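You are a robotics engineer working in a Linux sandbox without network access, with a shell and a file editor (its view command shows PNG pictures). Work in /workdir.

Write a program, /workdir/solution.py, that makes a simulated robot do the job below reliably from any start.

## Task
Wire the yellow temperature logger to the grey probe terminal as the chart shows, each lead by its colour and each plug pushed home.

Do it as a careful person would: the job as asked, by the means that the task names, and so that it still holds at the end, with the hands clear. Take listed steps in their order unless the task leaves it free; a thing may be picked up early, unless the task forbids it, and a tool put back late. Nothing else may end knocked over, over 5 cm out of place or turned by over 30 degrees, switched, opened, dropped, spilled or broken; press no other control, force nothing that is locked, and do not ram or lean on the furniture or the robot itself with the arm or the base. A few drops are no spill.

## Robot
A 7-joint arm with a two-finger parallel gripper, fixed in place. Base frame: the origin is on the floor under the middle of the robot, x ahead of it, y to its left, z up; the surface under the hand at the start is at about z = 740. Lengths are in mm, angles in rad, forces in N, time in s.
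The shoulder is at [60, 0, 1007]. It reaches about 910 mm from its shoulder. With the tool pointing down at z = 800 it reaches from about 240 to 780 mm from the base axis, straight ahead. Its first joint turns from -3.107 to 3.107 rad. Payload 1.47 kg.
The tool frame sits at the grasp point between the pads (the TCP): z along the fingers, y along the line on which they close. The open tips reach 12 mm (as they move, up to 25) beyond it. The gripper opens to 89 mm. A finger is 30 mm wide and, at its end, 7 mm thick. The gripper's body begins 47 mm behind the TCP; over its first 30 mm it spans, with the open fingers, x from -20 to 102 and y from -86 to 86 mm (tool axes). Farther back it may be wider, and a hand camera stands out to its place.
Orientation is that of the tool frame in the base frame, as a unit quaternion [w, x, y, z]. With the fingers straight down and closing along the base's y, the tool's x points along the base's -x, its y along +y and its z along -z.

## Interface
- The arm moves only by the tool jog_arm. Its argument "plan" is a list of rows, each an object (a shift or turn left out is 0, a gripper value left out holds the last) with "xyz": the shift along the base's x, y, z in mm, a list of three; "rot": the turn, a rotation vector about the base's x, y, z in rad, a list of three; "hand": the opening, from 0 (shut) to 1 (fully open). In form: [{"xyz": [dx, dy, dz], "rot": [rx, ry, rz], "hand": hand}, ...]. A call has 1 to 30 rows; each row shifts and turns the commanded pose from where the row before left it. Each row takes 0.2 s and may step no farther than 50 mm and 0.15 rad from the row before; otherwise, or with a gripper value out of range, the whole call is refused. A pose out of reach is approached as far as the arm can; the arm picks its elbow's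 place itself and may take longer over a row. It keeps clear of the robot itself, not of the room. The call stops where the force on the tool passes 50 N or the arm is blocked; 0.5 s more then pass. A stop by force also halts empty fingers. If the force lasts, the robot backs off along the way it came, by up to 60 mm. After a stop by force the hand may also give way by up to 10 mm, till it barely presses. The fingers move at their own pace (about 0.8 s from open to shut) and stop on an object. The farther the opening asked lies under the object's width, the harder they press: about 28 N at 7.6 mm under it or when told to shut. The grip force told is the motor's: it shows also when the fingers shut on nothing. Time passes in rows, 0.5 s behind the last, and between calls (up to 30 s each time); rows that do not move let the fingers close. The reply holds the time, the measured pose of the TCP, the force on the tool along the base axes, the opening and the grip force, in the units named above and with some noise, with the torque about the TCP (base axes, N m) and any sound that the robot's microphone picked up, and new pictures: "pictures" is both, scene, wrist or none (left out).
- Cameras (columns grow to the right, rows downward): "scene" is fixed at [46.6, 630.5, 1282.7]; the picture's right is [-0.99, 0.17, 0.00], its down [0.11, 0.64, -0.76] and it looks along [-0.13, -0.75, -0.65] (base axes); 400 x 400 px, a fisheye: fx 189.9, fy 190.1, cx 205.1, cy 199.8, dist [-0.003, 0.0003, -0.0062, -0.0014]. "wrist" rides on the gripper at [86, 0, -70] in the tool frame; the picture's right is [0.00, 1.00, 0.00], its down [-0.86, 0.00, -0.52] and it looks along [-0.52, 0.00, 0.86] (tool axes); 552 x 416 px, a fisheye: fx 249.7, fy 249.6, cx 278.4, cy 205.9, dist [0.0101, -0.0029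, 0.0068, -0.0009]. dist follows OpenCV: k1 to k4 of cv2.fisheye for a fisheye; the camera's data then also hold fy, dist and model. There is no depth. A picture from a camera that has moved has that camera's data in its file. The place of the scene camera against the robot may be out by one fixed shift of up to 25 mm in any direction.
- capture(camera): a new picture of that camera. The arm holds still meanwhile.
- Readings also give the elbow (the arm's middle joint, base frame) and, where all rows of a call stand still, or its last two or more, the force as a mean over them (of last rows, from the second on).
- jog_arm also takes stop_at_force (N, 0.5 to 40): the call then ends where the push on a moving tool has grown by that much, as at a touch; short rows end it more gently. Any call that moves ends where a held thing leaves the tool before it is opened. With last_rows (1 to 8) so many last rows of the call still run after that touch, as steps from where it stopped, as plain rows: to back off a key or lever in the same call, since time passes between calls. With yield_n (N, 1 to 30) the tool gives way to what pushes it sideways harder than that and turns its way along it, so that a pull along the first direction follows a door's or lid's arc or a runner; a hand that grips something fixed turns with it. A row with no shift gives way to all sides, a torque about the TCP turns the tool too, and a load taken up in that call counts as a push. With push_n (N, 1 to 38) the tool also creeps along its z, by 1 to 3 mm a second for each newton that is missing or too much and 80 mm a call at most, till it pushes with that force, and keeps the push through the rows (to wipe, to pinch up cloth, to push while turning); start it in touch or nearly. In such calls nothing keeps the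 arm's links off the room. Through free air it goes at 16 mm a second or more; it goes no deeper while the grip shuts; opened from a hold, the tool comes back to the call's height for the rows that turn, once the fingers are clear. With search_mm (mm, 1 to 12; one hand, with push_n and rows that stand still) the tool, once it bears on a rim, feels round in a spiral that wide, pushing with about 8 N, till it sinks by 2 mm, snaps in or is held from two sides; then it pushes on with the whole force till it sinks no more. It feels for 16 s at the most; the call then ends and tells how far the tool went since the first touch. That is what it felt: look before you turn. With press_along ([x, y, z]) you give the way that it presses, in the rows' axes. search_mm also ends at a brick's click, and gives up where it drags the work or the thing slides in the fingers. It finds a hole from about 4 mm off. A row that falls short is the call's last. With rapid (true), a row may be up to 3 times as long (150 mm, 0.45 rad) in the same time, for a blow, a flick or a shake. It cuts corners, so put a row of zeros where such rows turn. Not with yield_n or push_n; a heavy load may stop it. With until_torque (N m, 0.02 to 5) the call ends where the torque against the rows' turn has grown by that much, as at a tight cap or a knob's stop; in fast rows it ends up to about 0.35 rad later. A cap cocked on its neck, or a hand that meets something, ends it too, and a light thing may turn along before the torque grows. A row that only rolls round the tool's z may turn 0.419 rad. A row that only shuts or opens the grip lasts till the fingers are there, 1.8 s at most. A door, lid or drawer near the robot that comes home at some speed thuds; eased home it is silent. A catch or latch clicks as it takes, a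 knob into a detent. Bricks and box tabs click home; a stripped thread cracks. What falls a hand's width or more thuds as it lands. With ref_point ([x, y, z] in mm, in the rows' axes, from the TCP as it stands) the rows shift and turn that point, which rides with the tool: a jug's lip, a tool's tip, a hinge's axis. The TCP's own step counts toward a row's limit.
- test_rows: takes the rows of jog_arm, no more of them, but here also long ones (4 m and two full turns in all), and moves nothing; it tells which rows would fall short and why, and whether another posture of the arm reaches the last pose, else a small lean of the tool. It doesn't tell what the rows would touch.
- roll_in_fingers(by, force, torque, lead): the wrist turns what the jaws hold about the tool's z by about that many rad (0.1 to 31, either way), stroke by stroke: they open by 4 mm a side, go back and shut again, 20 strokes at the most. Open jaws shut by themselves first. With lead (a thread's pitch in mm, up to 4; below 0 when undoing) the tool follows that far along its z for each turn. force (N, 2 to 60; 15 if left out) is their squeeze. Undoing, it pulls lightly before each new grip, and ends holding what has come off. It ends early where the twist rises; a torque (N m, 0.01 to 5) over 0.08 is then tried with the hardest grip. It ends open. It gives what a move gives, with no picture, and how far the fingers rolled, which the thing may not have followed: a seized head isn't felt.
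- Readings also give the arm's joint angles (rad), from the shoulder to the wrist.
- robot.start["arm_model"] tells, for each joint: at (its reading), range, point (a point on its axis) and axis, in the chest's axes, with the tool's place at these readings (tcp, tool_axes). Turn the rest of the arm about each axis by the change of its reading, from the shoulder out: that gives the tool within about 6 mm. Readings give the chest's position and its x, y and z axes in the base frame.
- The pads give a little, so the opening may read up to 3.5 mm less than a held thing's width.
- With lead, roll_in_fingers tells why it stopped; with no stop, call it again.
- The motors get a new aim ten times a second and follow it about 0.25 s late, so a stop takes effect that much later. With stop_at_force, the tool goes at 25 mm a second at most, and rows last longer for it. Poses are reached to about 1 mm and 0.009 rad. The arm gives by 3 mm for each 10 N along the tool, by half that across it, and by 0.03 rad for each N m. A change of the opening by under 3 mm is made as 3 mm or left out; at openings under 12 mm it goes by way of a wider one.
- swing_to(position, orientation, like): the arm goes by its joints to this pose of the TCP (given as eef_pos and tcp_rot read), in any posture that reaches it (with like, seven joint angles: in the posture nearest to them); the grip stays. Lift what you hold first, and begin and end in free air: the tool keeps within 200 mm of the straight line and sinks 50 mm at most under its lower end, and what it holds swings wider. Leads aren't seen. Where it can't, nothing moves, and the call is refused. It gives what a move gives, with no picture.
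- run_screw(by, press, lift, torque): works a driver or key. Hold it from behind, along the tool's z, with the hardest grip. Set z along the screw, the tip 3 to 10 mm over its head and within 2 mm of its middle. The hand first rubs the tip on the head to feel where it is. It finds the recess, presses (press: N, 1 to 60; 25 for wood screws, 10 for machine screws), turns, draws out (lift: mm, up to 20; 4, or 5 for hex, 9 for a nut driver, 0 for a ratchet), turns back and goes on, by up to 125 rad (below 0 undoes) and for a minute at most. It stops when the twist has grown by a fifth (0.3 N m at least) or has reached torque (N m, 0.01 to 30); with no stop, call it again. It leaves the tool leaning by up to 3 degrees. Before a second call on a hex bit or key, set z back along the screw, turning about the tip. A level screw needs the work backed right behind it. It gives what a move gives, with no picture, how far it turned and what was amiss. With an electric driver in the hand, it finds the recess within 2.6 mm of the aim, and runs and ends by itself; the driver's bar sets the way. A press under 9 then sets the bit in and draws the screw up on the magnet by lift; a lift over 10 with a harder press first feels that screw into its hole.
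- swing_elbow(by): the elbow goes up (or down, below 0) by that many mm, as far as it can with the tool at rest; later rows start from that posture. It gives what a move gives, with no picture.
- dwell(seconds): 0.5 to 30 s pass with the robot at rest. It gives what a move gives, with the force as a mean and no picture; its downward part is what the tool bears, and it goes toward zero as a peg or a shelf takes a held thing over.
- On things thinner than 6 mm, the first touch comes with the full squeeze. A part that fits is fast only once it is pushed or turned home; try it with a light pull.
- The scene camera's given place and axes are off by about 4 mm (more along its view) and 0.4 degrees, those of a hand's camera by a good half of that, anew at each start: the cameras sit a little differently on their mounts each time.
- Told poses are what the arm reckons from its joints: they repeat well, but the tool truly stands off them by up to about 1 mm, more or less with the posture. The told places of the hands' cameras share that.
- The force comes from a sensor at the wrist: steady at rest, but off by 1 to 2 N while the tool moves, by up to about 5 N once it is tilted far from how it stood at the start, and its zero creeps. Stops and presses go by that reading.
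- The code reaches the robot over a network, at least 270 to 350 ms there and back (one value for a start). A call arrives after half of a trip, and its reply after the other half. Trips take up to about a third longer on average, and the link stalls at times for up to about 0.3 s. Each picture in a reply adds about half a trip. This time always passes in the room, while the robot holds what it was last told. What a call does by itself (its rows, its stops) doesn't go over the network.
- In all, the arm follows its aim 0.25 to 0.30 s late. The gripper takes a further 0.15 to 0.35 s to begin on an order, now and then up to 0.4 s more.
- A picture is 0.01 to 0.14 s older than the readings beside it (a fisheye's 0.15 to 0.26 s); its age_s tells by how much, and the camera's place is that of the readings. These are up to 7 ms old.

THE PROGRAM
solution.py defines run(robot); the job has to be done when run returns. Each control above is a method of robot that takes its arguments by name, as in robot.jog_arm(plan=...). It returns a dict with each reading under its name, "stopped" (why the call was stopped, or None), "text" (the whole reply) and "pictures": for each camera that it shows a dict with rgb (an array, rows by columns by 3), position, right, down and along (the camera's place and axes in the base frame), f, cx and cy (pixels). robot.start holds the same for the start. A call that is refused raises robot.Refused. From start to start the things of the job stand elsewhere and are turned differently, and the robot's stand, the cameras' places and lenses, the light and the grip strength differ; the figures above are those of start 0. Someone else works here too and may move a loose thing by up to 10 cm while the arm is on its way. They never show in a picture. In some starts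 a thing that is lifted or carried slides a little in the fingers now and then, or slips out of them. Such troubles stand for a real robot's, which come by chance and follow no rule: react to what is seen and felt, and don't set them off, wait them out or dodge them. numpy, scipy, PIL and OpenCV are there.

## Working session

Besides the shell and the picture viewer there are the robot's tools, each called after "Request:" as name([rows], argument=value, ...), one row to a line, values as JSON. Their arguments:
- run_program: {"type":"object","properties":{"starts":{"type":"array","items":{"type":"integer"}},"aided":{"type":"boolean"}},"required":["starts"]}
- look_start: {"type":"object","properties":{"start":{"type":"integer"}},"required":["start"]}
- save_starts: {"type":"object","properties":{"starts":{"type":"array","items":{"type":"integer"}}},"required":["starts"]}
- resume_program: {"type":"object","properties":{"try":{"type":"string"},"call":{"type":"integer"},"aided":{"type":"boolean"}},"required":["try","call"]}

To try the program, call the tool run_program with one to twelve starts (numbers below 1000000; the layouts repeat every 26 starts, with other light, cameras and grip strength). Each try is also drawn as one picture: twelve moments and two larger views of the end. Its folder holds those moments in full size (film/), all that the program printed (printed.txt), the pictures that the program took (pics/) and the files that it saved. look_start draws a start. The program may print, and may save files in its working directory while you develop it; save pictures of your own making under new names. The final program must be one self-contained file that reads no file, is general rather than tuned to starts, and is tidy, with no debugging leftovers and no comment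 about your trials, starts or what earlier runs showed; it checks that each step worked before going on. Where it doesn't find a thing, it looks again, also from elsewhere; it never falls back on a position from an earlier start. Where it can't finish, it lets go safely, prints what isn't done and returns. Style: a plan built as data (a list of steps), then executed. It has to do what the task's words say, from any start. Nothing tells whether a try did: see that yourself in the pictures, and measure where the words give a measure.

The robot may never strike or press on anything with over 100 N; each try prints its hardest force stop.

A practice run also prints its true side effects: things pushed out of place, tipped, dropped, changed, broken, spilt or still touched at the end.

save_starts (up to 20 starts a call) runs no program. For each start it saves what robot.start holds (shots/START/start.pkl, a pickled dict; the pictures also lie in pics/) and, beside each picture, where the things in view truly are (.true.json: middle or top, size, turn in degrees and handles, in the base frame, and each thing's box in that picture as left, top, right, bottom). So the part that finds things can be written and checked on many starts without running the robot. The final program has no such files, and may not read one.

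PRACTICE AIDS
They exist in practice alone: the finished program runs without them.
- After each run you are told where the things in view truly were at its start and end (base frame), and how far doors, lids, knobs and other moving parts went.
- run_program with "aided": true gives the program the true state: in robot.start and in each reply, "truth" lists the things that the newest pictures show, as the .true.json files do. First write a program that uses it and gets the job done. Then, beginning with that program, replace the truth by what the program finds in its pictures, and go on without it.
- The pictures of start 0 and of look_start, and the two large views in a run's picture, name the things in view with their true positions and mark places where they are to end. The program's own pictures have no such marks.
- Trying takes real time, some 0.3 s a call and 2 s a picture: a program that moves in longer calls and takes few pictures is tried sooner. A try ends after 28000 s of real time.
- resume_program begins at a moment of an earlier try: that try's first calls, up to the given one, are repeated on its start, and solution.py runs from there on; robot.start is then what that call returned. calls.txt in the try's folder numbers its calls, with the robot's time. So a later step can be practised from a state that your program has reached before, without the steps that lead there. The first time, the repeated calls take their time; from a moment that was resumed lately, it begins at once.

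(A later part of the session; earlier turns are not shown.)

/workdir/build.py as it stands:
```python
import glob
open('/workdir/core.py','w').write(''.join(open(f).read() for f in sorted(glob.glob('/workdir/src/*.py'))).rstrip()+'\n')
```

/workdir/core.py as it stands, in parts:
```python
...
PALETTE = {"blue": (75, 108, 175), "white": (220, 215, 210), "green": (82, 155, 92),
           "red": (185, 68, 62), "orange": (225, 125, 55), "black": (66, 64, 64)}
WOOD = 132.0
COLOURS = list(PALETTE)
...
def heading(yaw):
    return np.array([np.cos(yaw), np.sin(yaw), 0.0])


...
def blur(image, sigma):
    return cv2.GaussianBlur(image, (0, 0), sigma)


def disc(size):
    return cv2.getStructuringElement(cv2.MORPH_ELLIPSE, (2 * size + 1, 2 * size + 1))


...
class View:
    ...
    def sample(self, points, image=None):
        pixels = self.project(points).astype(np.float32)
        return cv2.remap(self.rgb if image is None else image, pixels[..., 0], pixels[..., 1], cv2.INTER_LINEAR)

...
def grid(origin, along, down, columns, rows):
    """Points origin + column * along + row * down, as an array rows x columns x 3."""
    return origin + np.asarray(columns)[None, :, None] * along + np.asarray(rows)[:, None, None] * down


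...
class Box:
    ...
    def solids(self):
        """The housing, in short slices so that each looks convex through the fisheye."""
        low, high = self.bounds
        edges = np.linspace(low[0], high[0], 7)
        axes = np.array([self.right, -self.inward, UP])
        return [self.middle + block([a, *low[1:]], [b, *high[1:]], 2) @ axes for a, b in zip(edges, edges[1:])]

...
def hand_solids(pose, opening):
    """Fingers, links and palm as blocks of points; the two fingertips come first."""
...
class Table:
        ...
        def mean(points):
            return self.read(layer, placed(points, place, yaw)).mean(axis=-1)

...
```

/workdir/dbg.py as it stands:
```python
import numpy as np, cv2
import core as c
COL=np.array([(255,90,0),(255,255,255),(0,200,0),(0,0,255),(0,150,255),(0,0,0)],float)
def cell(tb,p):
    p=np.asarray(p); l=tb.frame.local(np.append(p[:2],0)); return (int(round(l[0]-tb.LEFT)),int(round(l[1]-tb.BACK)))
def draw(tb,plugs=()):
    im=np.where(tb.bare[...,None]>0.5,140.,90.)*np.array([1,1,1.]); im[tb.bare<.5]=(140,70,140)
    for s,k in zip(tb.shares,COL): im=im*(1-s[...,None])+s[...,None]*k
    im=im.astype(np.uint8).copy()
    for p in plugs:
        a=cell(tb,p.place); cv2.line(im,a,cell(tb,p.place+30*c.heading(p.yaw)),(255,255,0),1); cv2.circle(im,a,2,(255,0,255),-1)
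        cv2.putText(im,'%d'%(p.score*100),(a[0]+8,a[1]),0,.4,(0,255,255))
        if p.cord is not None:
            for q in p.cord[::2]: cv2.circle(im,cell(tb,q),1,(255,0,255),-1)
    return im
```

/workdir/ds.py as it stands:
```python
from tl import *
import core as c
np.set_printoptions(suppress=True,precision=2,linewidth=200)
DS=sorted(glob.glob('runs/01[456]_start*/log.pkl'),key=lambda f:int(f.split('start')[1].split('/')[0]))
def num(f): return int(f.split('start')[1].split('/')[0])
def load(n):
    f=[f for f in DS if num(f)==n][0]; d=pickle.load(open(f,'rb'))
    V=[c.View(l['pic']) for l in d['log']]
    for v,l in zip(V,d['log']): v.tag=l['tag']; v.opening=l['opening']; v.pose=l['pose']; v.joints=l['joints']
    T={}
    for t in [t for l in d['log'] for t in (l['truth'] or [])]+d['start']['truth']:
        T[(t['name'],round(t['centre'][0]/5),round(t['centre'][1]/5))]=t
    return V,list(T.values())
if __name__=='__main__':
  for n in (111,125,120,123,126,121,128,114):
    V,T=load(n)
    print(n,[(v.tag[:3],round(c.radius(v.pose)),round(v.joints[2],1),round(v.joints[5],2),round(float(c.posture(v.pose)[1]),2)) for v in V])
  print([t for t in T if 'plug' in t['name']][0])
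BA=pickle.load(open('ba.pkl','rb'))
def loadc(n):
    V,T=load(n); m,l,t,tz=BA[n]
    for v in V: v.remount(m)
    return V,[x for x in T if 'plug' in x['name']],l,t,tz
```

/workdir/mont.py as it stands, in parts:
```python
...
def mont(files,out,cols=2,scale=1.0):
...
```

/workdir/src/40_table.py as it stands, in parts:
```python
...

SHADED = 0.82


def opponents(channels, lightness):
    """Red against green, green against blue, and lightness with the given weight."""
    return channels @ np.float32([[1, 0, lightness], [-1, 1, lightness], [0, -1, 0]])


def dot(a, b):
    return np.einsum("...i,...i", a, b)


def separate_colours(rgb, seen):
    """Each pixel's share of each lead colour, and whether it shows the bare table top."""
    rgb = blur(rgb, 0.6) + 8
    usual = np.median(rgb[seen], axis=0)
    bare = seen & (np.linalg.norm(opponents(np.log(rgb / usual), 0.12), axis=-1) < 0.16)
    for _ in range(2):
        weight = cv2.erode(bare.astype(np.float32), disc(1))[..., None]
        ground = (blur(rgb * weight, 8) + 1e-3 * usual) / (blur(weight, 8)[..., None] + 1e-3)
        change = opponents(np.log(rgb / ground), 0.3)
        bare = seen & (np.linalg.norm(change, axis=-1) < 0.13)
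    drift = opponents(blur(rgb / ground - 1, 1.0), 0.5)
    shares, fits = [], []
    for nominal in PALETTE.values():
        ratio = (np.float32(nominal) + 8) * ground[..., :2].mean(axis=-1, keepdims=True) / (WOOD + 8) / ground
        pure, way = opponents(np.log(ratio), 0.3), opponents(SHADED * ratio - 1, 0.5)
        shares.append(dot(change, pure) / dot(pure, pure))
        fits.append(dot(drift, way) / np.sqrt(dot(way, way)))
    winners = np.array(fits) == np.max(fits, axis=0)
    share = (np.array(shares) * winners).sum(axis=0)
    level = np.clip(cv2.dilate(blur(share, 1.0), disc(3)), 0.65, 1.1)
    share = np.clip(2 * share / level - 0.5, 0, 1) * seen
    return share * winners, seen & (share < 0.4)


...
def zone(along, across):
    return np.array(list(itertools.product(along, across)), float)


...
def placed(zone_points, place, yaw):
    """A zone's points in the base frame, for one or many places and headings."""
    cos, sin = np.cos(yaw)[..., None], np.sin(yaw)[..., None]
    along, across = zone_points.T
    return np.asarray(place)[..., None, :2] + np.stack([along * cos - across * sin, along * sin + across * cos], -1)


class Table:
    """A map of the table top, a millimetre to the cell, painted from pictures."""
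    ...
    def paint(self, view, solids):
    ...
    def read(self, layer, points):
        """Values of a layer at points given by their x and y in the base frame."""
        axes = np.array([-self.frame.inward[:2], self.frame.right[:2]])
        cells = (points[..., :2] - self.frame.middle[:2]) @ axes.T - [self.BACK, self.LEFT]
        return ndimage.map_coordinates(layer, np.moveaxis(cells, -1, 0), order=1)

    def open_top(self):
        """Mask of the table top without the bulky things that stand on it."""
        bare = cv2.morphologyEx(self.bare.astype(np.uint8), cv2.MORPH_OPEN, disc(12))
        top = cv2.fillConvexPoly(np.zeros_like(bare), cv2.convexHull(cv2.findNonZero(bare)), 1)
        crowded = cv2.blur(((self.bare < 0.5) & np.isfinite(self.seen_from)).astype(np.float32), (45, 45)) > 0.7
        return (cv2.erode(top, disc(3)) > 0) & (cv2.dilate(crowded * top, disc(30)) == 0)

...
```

View /workdir/v/a.png

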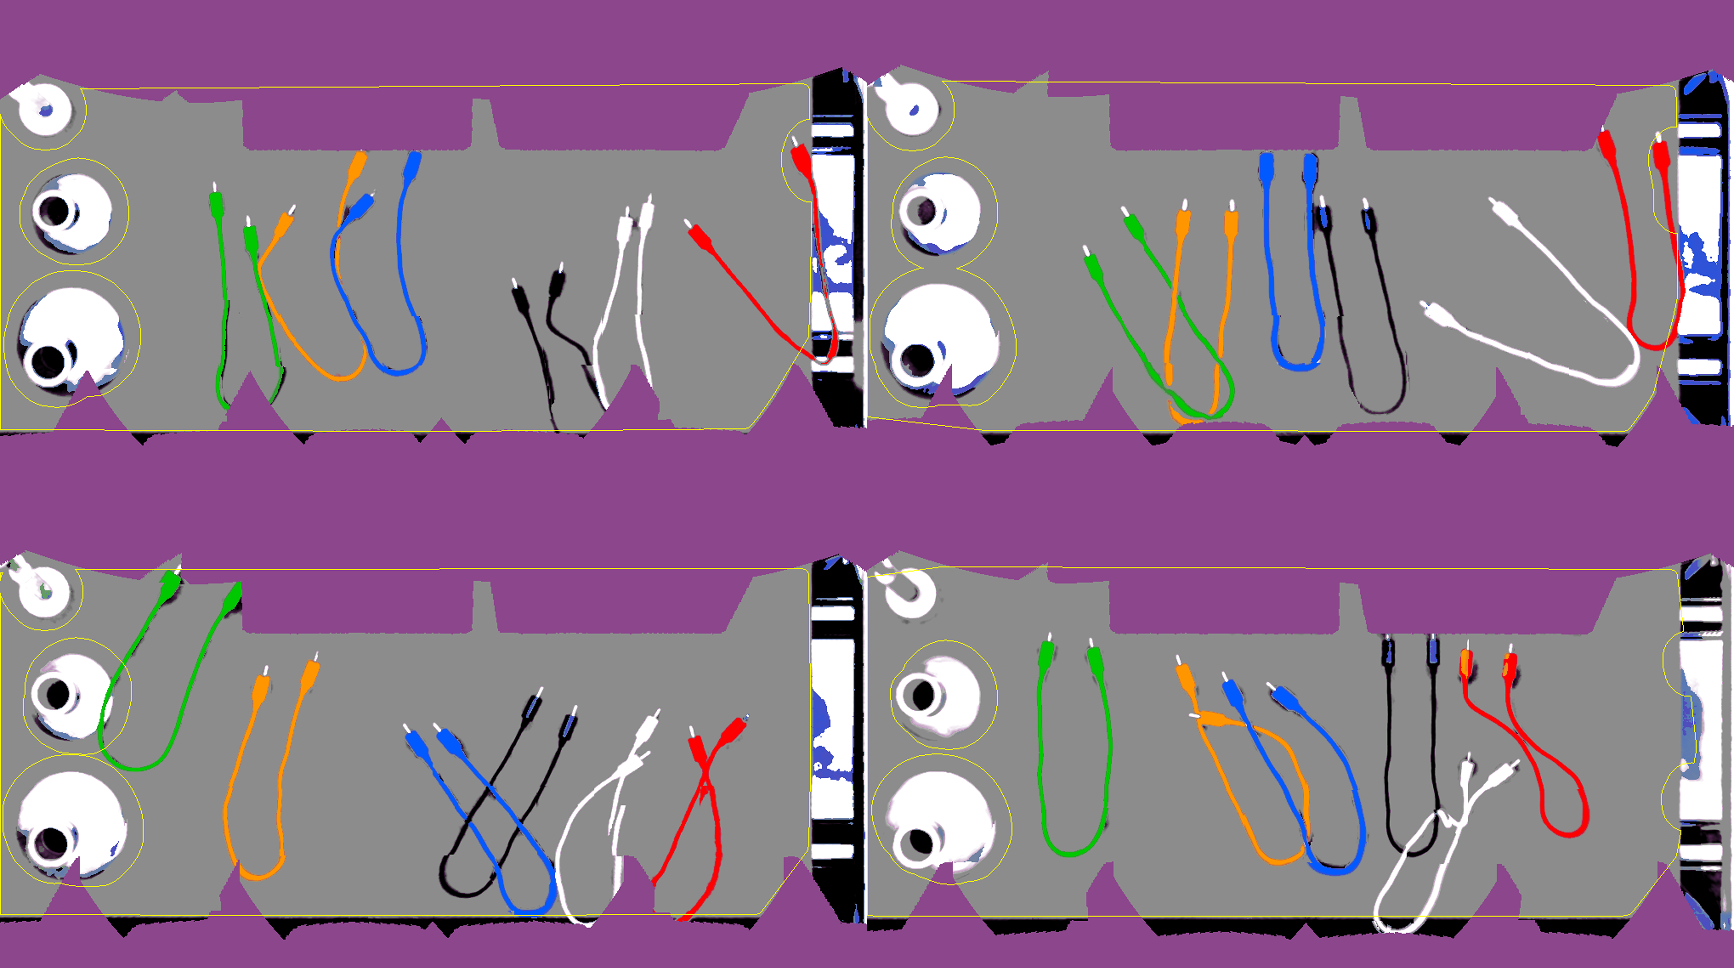

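```bash
cd /workdir && cat > t12.py <<'E'
from ds import *
ims=[]
for n in (115,121,118,120,105,110):
    V,T,l,t,tz=loadc(n); row=[]
    for k in c.COLOURS:
        for x in [x for x in T if x['name'].startswith(k)][:2]:
            yaw=np.radians(x['yaw']+90); p=np.array(x['centre'])-2.5*c.heading(yaw)
            v=min([v for v in V if v.tag=='leads'],key=lambda v:np.linalg.norm(v.position-p))
            f=v.sample(c.grid(p,c.heading(yaw-np.pi/2),-c.heading(yaw),np.arange(-20,20,1/3),np.arange(-35,35,1/3))); row.append(f[...,::-1].astype(np.uint8))
            if k in('black','white') : print(n,k,f[90:120,5:15].mean((0,1)).round(),'|',*[f[90:120,j].mean(0).round().astype(int) for j in (44,52,60,68,76)])
    ims+=row+[row[0]*0]*(12-len(row))
mont(ims,'v/a.png',12,1)
E
python3 t12.py
```

```text
115 white [101.  92.  72.] | [193 203 194] [203 218 210] [206 223 215] [206 222 215] [197 213 206]
115 white [90. 82. 65.] | [156 166 160] [178 192 188] [177 191 188] [176 191 187] [151 161 156]
115 black [105.  96.  76.] | [56 59 56] [58 61 59] [56 60 59] [56 60 59] [40 40 38]
115 black [86. 79. 63.] | [43 43 38] [61 65 63] [57 61 60] [46 49 49] [45 46 46]
121 white [151. 105.  84.] | [208 200 188] [200 195 182] [200 194 181] [202 197 183] [209 202 188]
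121 white [137.  94.  79.] | [227 220 210] [227 222 213] [220 217 205] [226 220 208] [170 157 144]
121 black [134.  92.  77.] | [57 52 48] [82 78 75] [80 78 75] [47 45 43] [52 44 41]
118 white [93. 74. 48.] | [223 218 200] [216 212 194] [209 204 186] [208 201 183] [175 164 142]
118 white [126.  98.  54.] | [212 204 187] [232 226 210] [218 212 196] [210 203 185] [190 181 162]
118 black [ 61.  76. 106.] | [69 63 56] [69 67 62] [68 66 61] [61 59 55] [42 36 27]
118 black [124.  98.  56.] | [71 66 59] [76 75 70] [63 61 58] [62 59 55] [51 43 34]
120 white [133. 110.  86.] | [214 206 204] [234 228 230] [236 232 236] [233 228 232] [217 211 211]
120 white [131. 112.  93.] | [201 197 199] [203 199 203] [200 195 197] [161 153 151] [117 106  99]
120 black [154. 130. 103.] | [68 63 62] [82 81 83] [72 71 73] [59 57 59] [67 59 51]
120 black [160. 135. 108.] | [77 71 69] [75 73 76] [67 66 68] [61 60 61] [59 51 44]
105 white [146. 129.  80.] | [226 239 220] [223 239 222] [211 226 209] [207 220 203] [154 160 144]
105 white [105.  95.  64.] | [225 238 221] [223 238 222] [200 213 198] [199 210 195] [142 145 127]
105 black [142. 128.  81.] | [78 80 71] [73 77 74] [60 64 62] [57 61 59] [41 41 34]
105 black [128. 115.  74.] | [65 66 59] [76 81 78] [67 71 68] [56 59 58] [51 50 43]
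110 white [117. 100.  56.] | [194 198 177] [183 189 168] [181 187 166] [173 176 158] [137 136 118]
110 white [107.  91.  51.] | [181 184 164] [182 187 168] [172 178 160] [174 179 160] [132 133 116]
110 black [172. 148.  83.] | [73 73 65] [75 77 71] [60 62 57] [56 58 54] [57 53 44]
110 black [145. 124.  71.] | [61 60 52] [77 79 74] [74 76 72] [56 58 54] [61 60 50]
```

View /workdir/v/a.png

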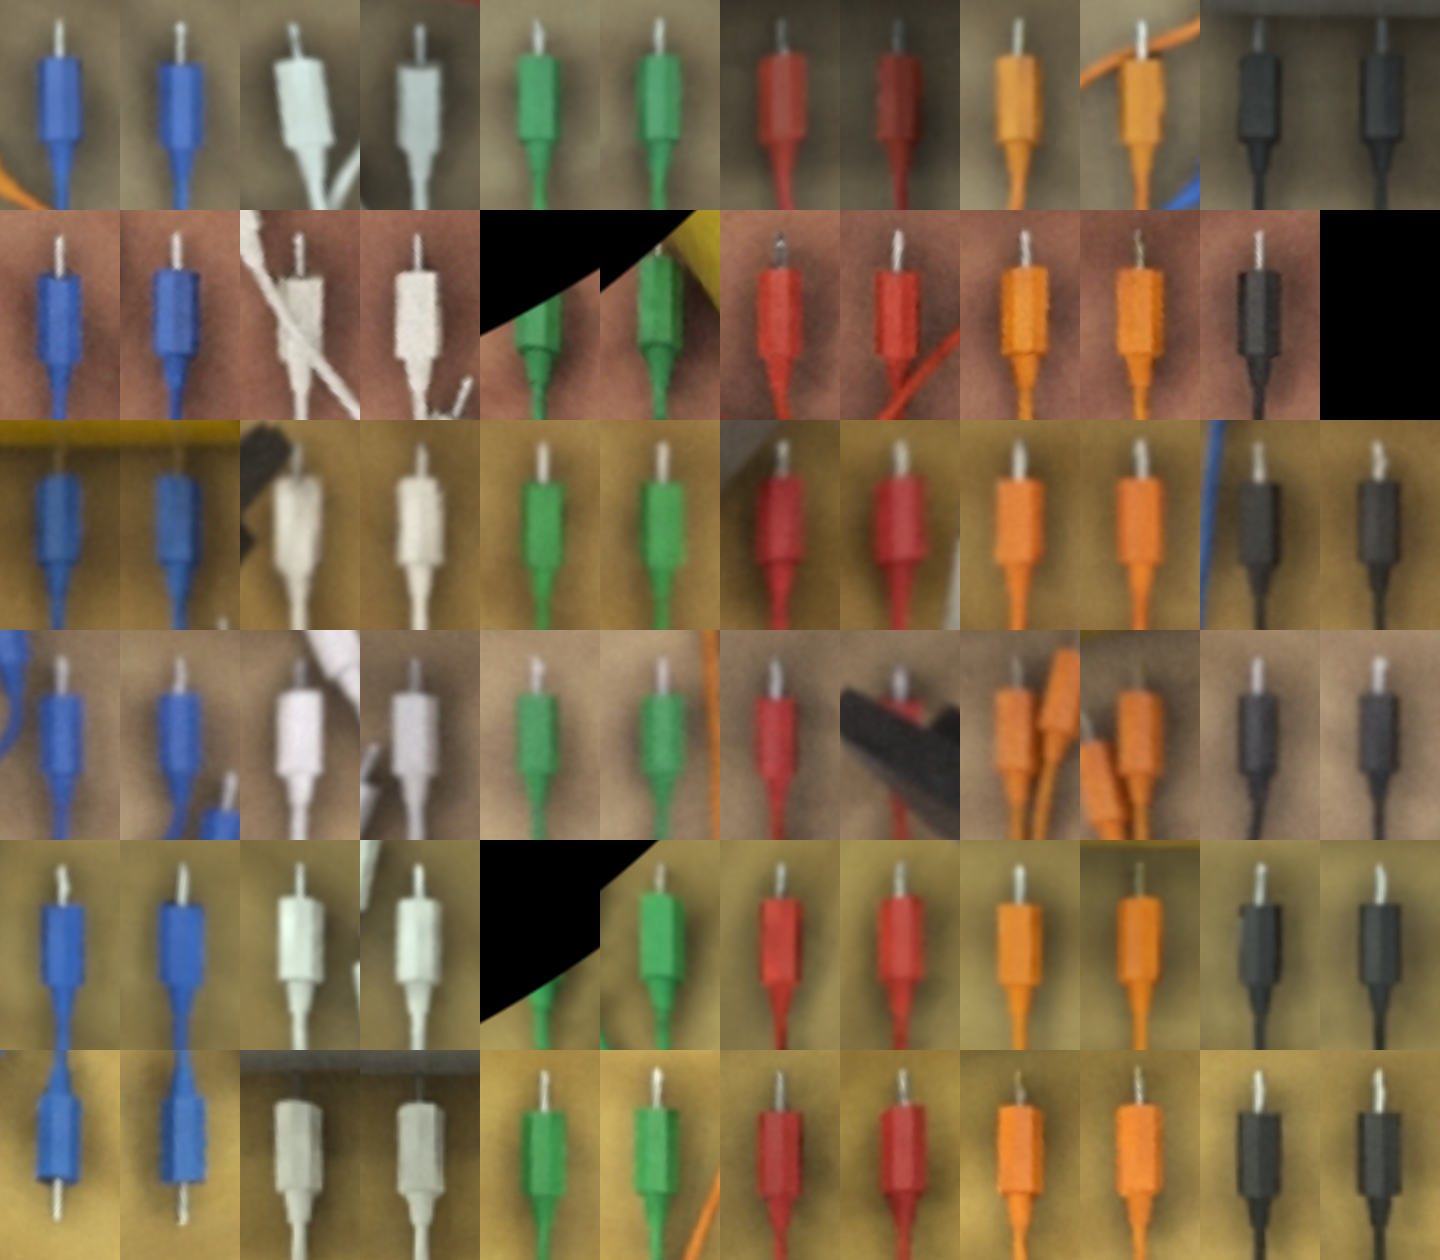

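```bash
cd /workdir && python3 - <<'E'
s=open('src/40_table.py').read()
old=s[s.index("    drift = opponents(blur"):s.index("    winners = ")]
new='''    drift = opponents(blur(rgb / ground - 1, 1.0), 0.5)
    shares, fits = [], []
    for nominal in PALETTE.values():
        ratio = (np.float32(nominal) + 8) * ground[..., :2].mean(axis=-1, keepdims=True) / (WOOD + 8) / ground
        pure, way = opponents(np.log(ratio), 0.3), opponents(SHADED * ratio - 1, 0.5)
        share = dot(change, pure) / dot(pure, pure)
        purity = np.clip(cv2.dilate(share, disc(3)) / PURE, 0, 1)
        shares.append(share)
        fits.append(purity * (dot(drift, way) / np.sqrt(dot(way, way)) + LOGW * blur(share, 1.0) * np.sqrt(dot(pure, pure))))
'''
s=s.replace(old,new).replace("SHADED = 0.82","SHADED = 0.82\nPURE, LOGW = 0.7, 1.0")
s=s.replace("cv2.dilate(crowded * top, disc(30))","cv2.dilate(crowded * cv2.erode(top, disc(25)), disc(30))")
open('src/40_table.py','w').write(s)
E
python3 build.py; cat > t13.py <<'E'
from ds import *
import sys
D=[loadc(n) for n in range(104,130,1)]
def ev():
    acc={k:[] for k in c.COLOURS}; cord={k:[] for k in c.COLOURS}
    for V,T,l,t,tz in D:
        tb=c.Table(l,tz)
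        for v in V:
            if v.tag=='leads': tb.paint(v,c.hand_solids(v.pose,v.opening)+l.solids()+t.solids())
        for x in T:
            k=x['name'].split()[0]; yaw=np.radians(x['yaw']+90); p=np.array(x['centre'])-2.5*c.heading(yaw)
            for z,a in ((c.zone(np.linspace(-9,9,10),np.linspace(-5,5,6)),acc),(c.zone(np.linspace(-36,-28,5),np.linspace(-4,4,9)),cord)):
                pts=c.placed(z,p,np.array(yaw)); s=np.array([tb.read(L,pts).mean() for L in tb.shares])
                if s.sum()>.15: a[k].append(s[c.COLOURS.index(k)]/s.sum())
    return ' '.join('%s %.2f/%d,%.2f'%(k[:3],np.mean(a),np.sum(np.array(a)<.7),np.mean(cord[k])) for k,a in acc.items())
for sh,pu,lw in eval(sys.argv[1]):
    c.SHADED,c.PURE,c.LOGW=sh,pu,lw; print(sh,pu,lw,ev(),flush=True)
E
(python3 t13.py "[(.82,.01,0),(.82,.7,0),(.82,.7,1),(.82,.85,1)]" &  python3 t13.py "[(1,.7,1),(1,.7,3),(.82,.7,3),(.9,.6,2)]"; wait)
```

```text
1 0.7 1 blu 0.99/0,0.92 whi 1.00/0,0.97 gre 1.00/0,0.99 red 1.00/0,0.99 ora 1.00/0,1.00 bla 1.00/0,0.99
0.82 0.01 0 blu 1.00/0,0.96 whi 1.00/0,0.97 gre 1.00/0,0.98 red 0.98/1,0.99 ora 1.00/0,0.99 bla 0.92/2,0.99
1 0.7 3 blu 0.99/0,0.93 whi 1.00/0,0.97 gre 1.00/0,0.99 red 1.00/0,0.99 ora 1.00/0,1.00 bla 1.00/0,0.99
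0.82 0.7 0 blu 1.00/0,0.96 whi 1.00/0,0.97 gre 1.00/0,0.99 red 0.99/1,0.99 ora 1.00/0,1.00 bla 1.00/0,0.99
0.82 0.7 3 blu 1.00/0,0.95 whi 1.00/0,0.97 gre 1.00/0,0.99 red 1.00/0,1.00 ora 1.00/0,1.00 bla 1.00/0,0.99
0.82 0.7 1 blu 1.00/0,0.96 whi 1.00/0,0.97 gre 1.00/0,0.99 red 1.00/0,1.00 ora 1.00/0,1.00 bla 1.00/0,0.99
0.82 0.85 1 blu 1.00/0,0.95 whi 1.00/0,0.97 gre 1.00/0,0.99 red 1.00/0,1.00 ora 1.00/0,1.00 bla 1.00/0,0.99
0.9 0.6 2 blu 1.00/0,0.94 whi 1.00/0,0.97 gre 1.00/0,0.99 red 1.00/0,0.99 ora 1.00/0,1.00 bla 1.00/0,0.99
```

```bash
cd /workdir && python3 - <<'E'
s=open('src/40_table.py').read()
s=s.replace("SHADED = 0.82\nPURE, LOGW = 0.7, 1.0","SHADED = 0.82").replace("/ PURE","/ 0.7").replace("LOGW * ","")
open('src/40_table.py','w').write(s)
E
python3 build.py; python3 t7.py
```

```text
104 1.0 1.0  blue:[1.28, 1.24, 0.91, 0.87] white:[1.29, 1.26, 1.07, 0.87, 0.87] orange:[1.25, 1.24, 0.97, 0.93]
105 1.0 0.9  blue:[1.31, 1.31, 0.94] white:[1.31, 1.31, 0.92, 0.88, 0.87] green:[1.3] orange:[1.32, 1.31, 0.95] MISS green [-190.  -75.]
106 1.0 0.9  white:[1.31, 1.3, 0.9] orange:[1.3, 1.29, 0.88] BAD red [ 5.5  2.   0.7  1.1 53. ]
107 1.0 0.9  white:[1.14, 1.09, 0.9] black:[1.3, 1.29, 0.93]
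108 1.0 0.9  blue:[1.31, 1.3, 0.87] white:[1.26, 1.08, 0.88, 0.87]
109 1.0 0.9  blue:[1.31, 1.3, 0.92]
110 1.0 0.9  blue:[1.3, 1.23, 0.85] black:[1.26, 1.25, 0.93, 0.91] BAD blue [  5.9   0.9 179.2   1.3  40. ] BAD blue [   4.    -0.2 -178.3    1.2   17. ]
111 1.0 0.9  white:[1.3, 1.2, 0.91] red:[1.3, 1.28, 0.93] black:[1.27, 1.27, 1.0, 0.9] BAD green [-5.3 -0.3  0.3  1.1 53. ]
112 1.0 0.9 
113 1.0 0.8  white:[1.31, 1.3, 0.86]
114 1.0 0.8  white:[1.32, 1.3, 0.89]
115 0.9 1.1  blue:[1.3, 1.29, 0.95] white:[1.32, 1.14, 0.94, 0.87] black:[1.13, 1.0, 0.92]
116 1.0 1.0  white:[1.29, 1.22, 0.86, 0.85, 0.85] orange:[1.33, 1.01, 0.91] BAD orange [-2.8  1.8 12.6  1.  53. ]
117 0.9 0.9  white:[1.29, 1.26, 0.88]
118 0.9 1.0  blue:[1.29, 1.23, 0.87] white:[1.25, 1.06, 1.0, 0.91] green:[1.3, 1.27, 0.87] orange:[1.3, 1.29, 0.96]
119 0.9 0.8  green:[1.05] red:[1.31, 1.3, 0.85] MISS green [-199.  -63.] MISS green [-151.  -50.]
120 0.9 0.9  white:[1.29, 1.22, 0.88] red:[1.26, 1.08, 1.04] orange:[1.1, 1.0]
121 1.0 0.9  blue:[1.29, 1.29, 0.87, 0.86, 0.86] white:[1.32, 1.16, 0.89] red:[1.29, 1.2, 0.91]
122 1.0 0.8  white:[1.32, 1.18, 0.86, 0.85]
123 0.9 0.9  white:[1.15, 0.87, 0.86] green:[1.3, 0.99] orange:[1.32, 1.31, 0.86] MISS white [293. 192.]
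124 0.9 0.8  blue:[1.31, 1.31, 0.98, 0.87] black:[1.25, 1.21, 1.11, 0.86]
125 1.0 0.8  green:[0.98] MISS green [-185. -117.] MISS green [-200.  -81.]
126 0.9 0.8  black:[1.26, 1.26, 0.91]
127 0.9 0.8  black:[1.28, 1.25, 0.93]
128 1.0 0.9  white:[1.3, 1.29, 0.92, 0.9, 0.86, 0.85]
129 1.0 0.8 
293 [ 1.12  0.01  0.21  1.27 47.91] [1.4  0.98 1.43 0.06 8.13] [-2.87 -2.48 -6.54  0.99  7.  ] [ 4.38  2.6   8.4   1.33 53.  ]
```

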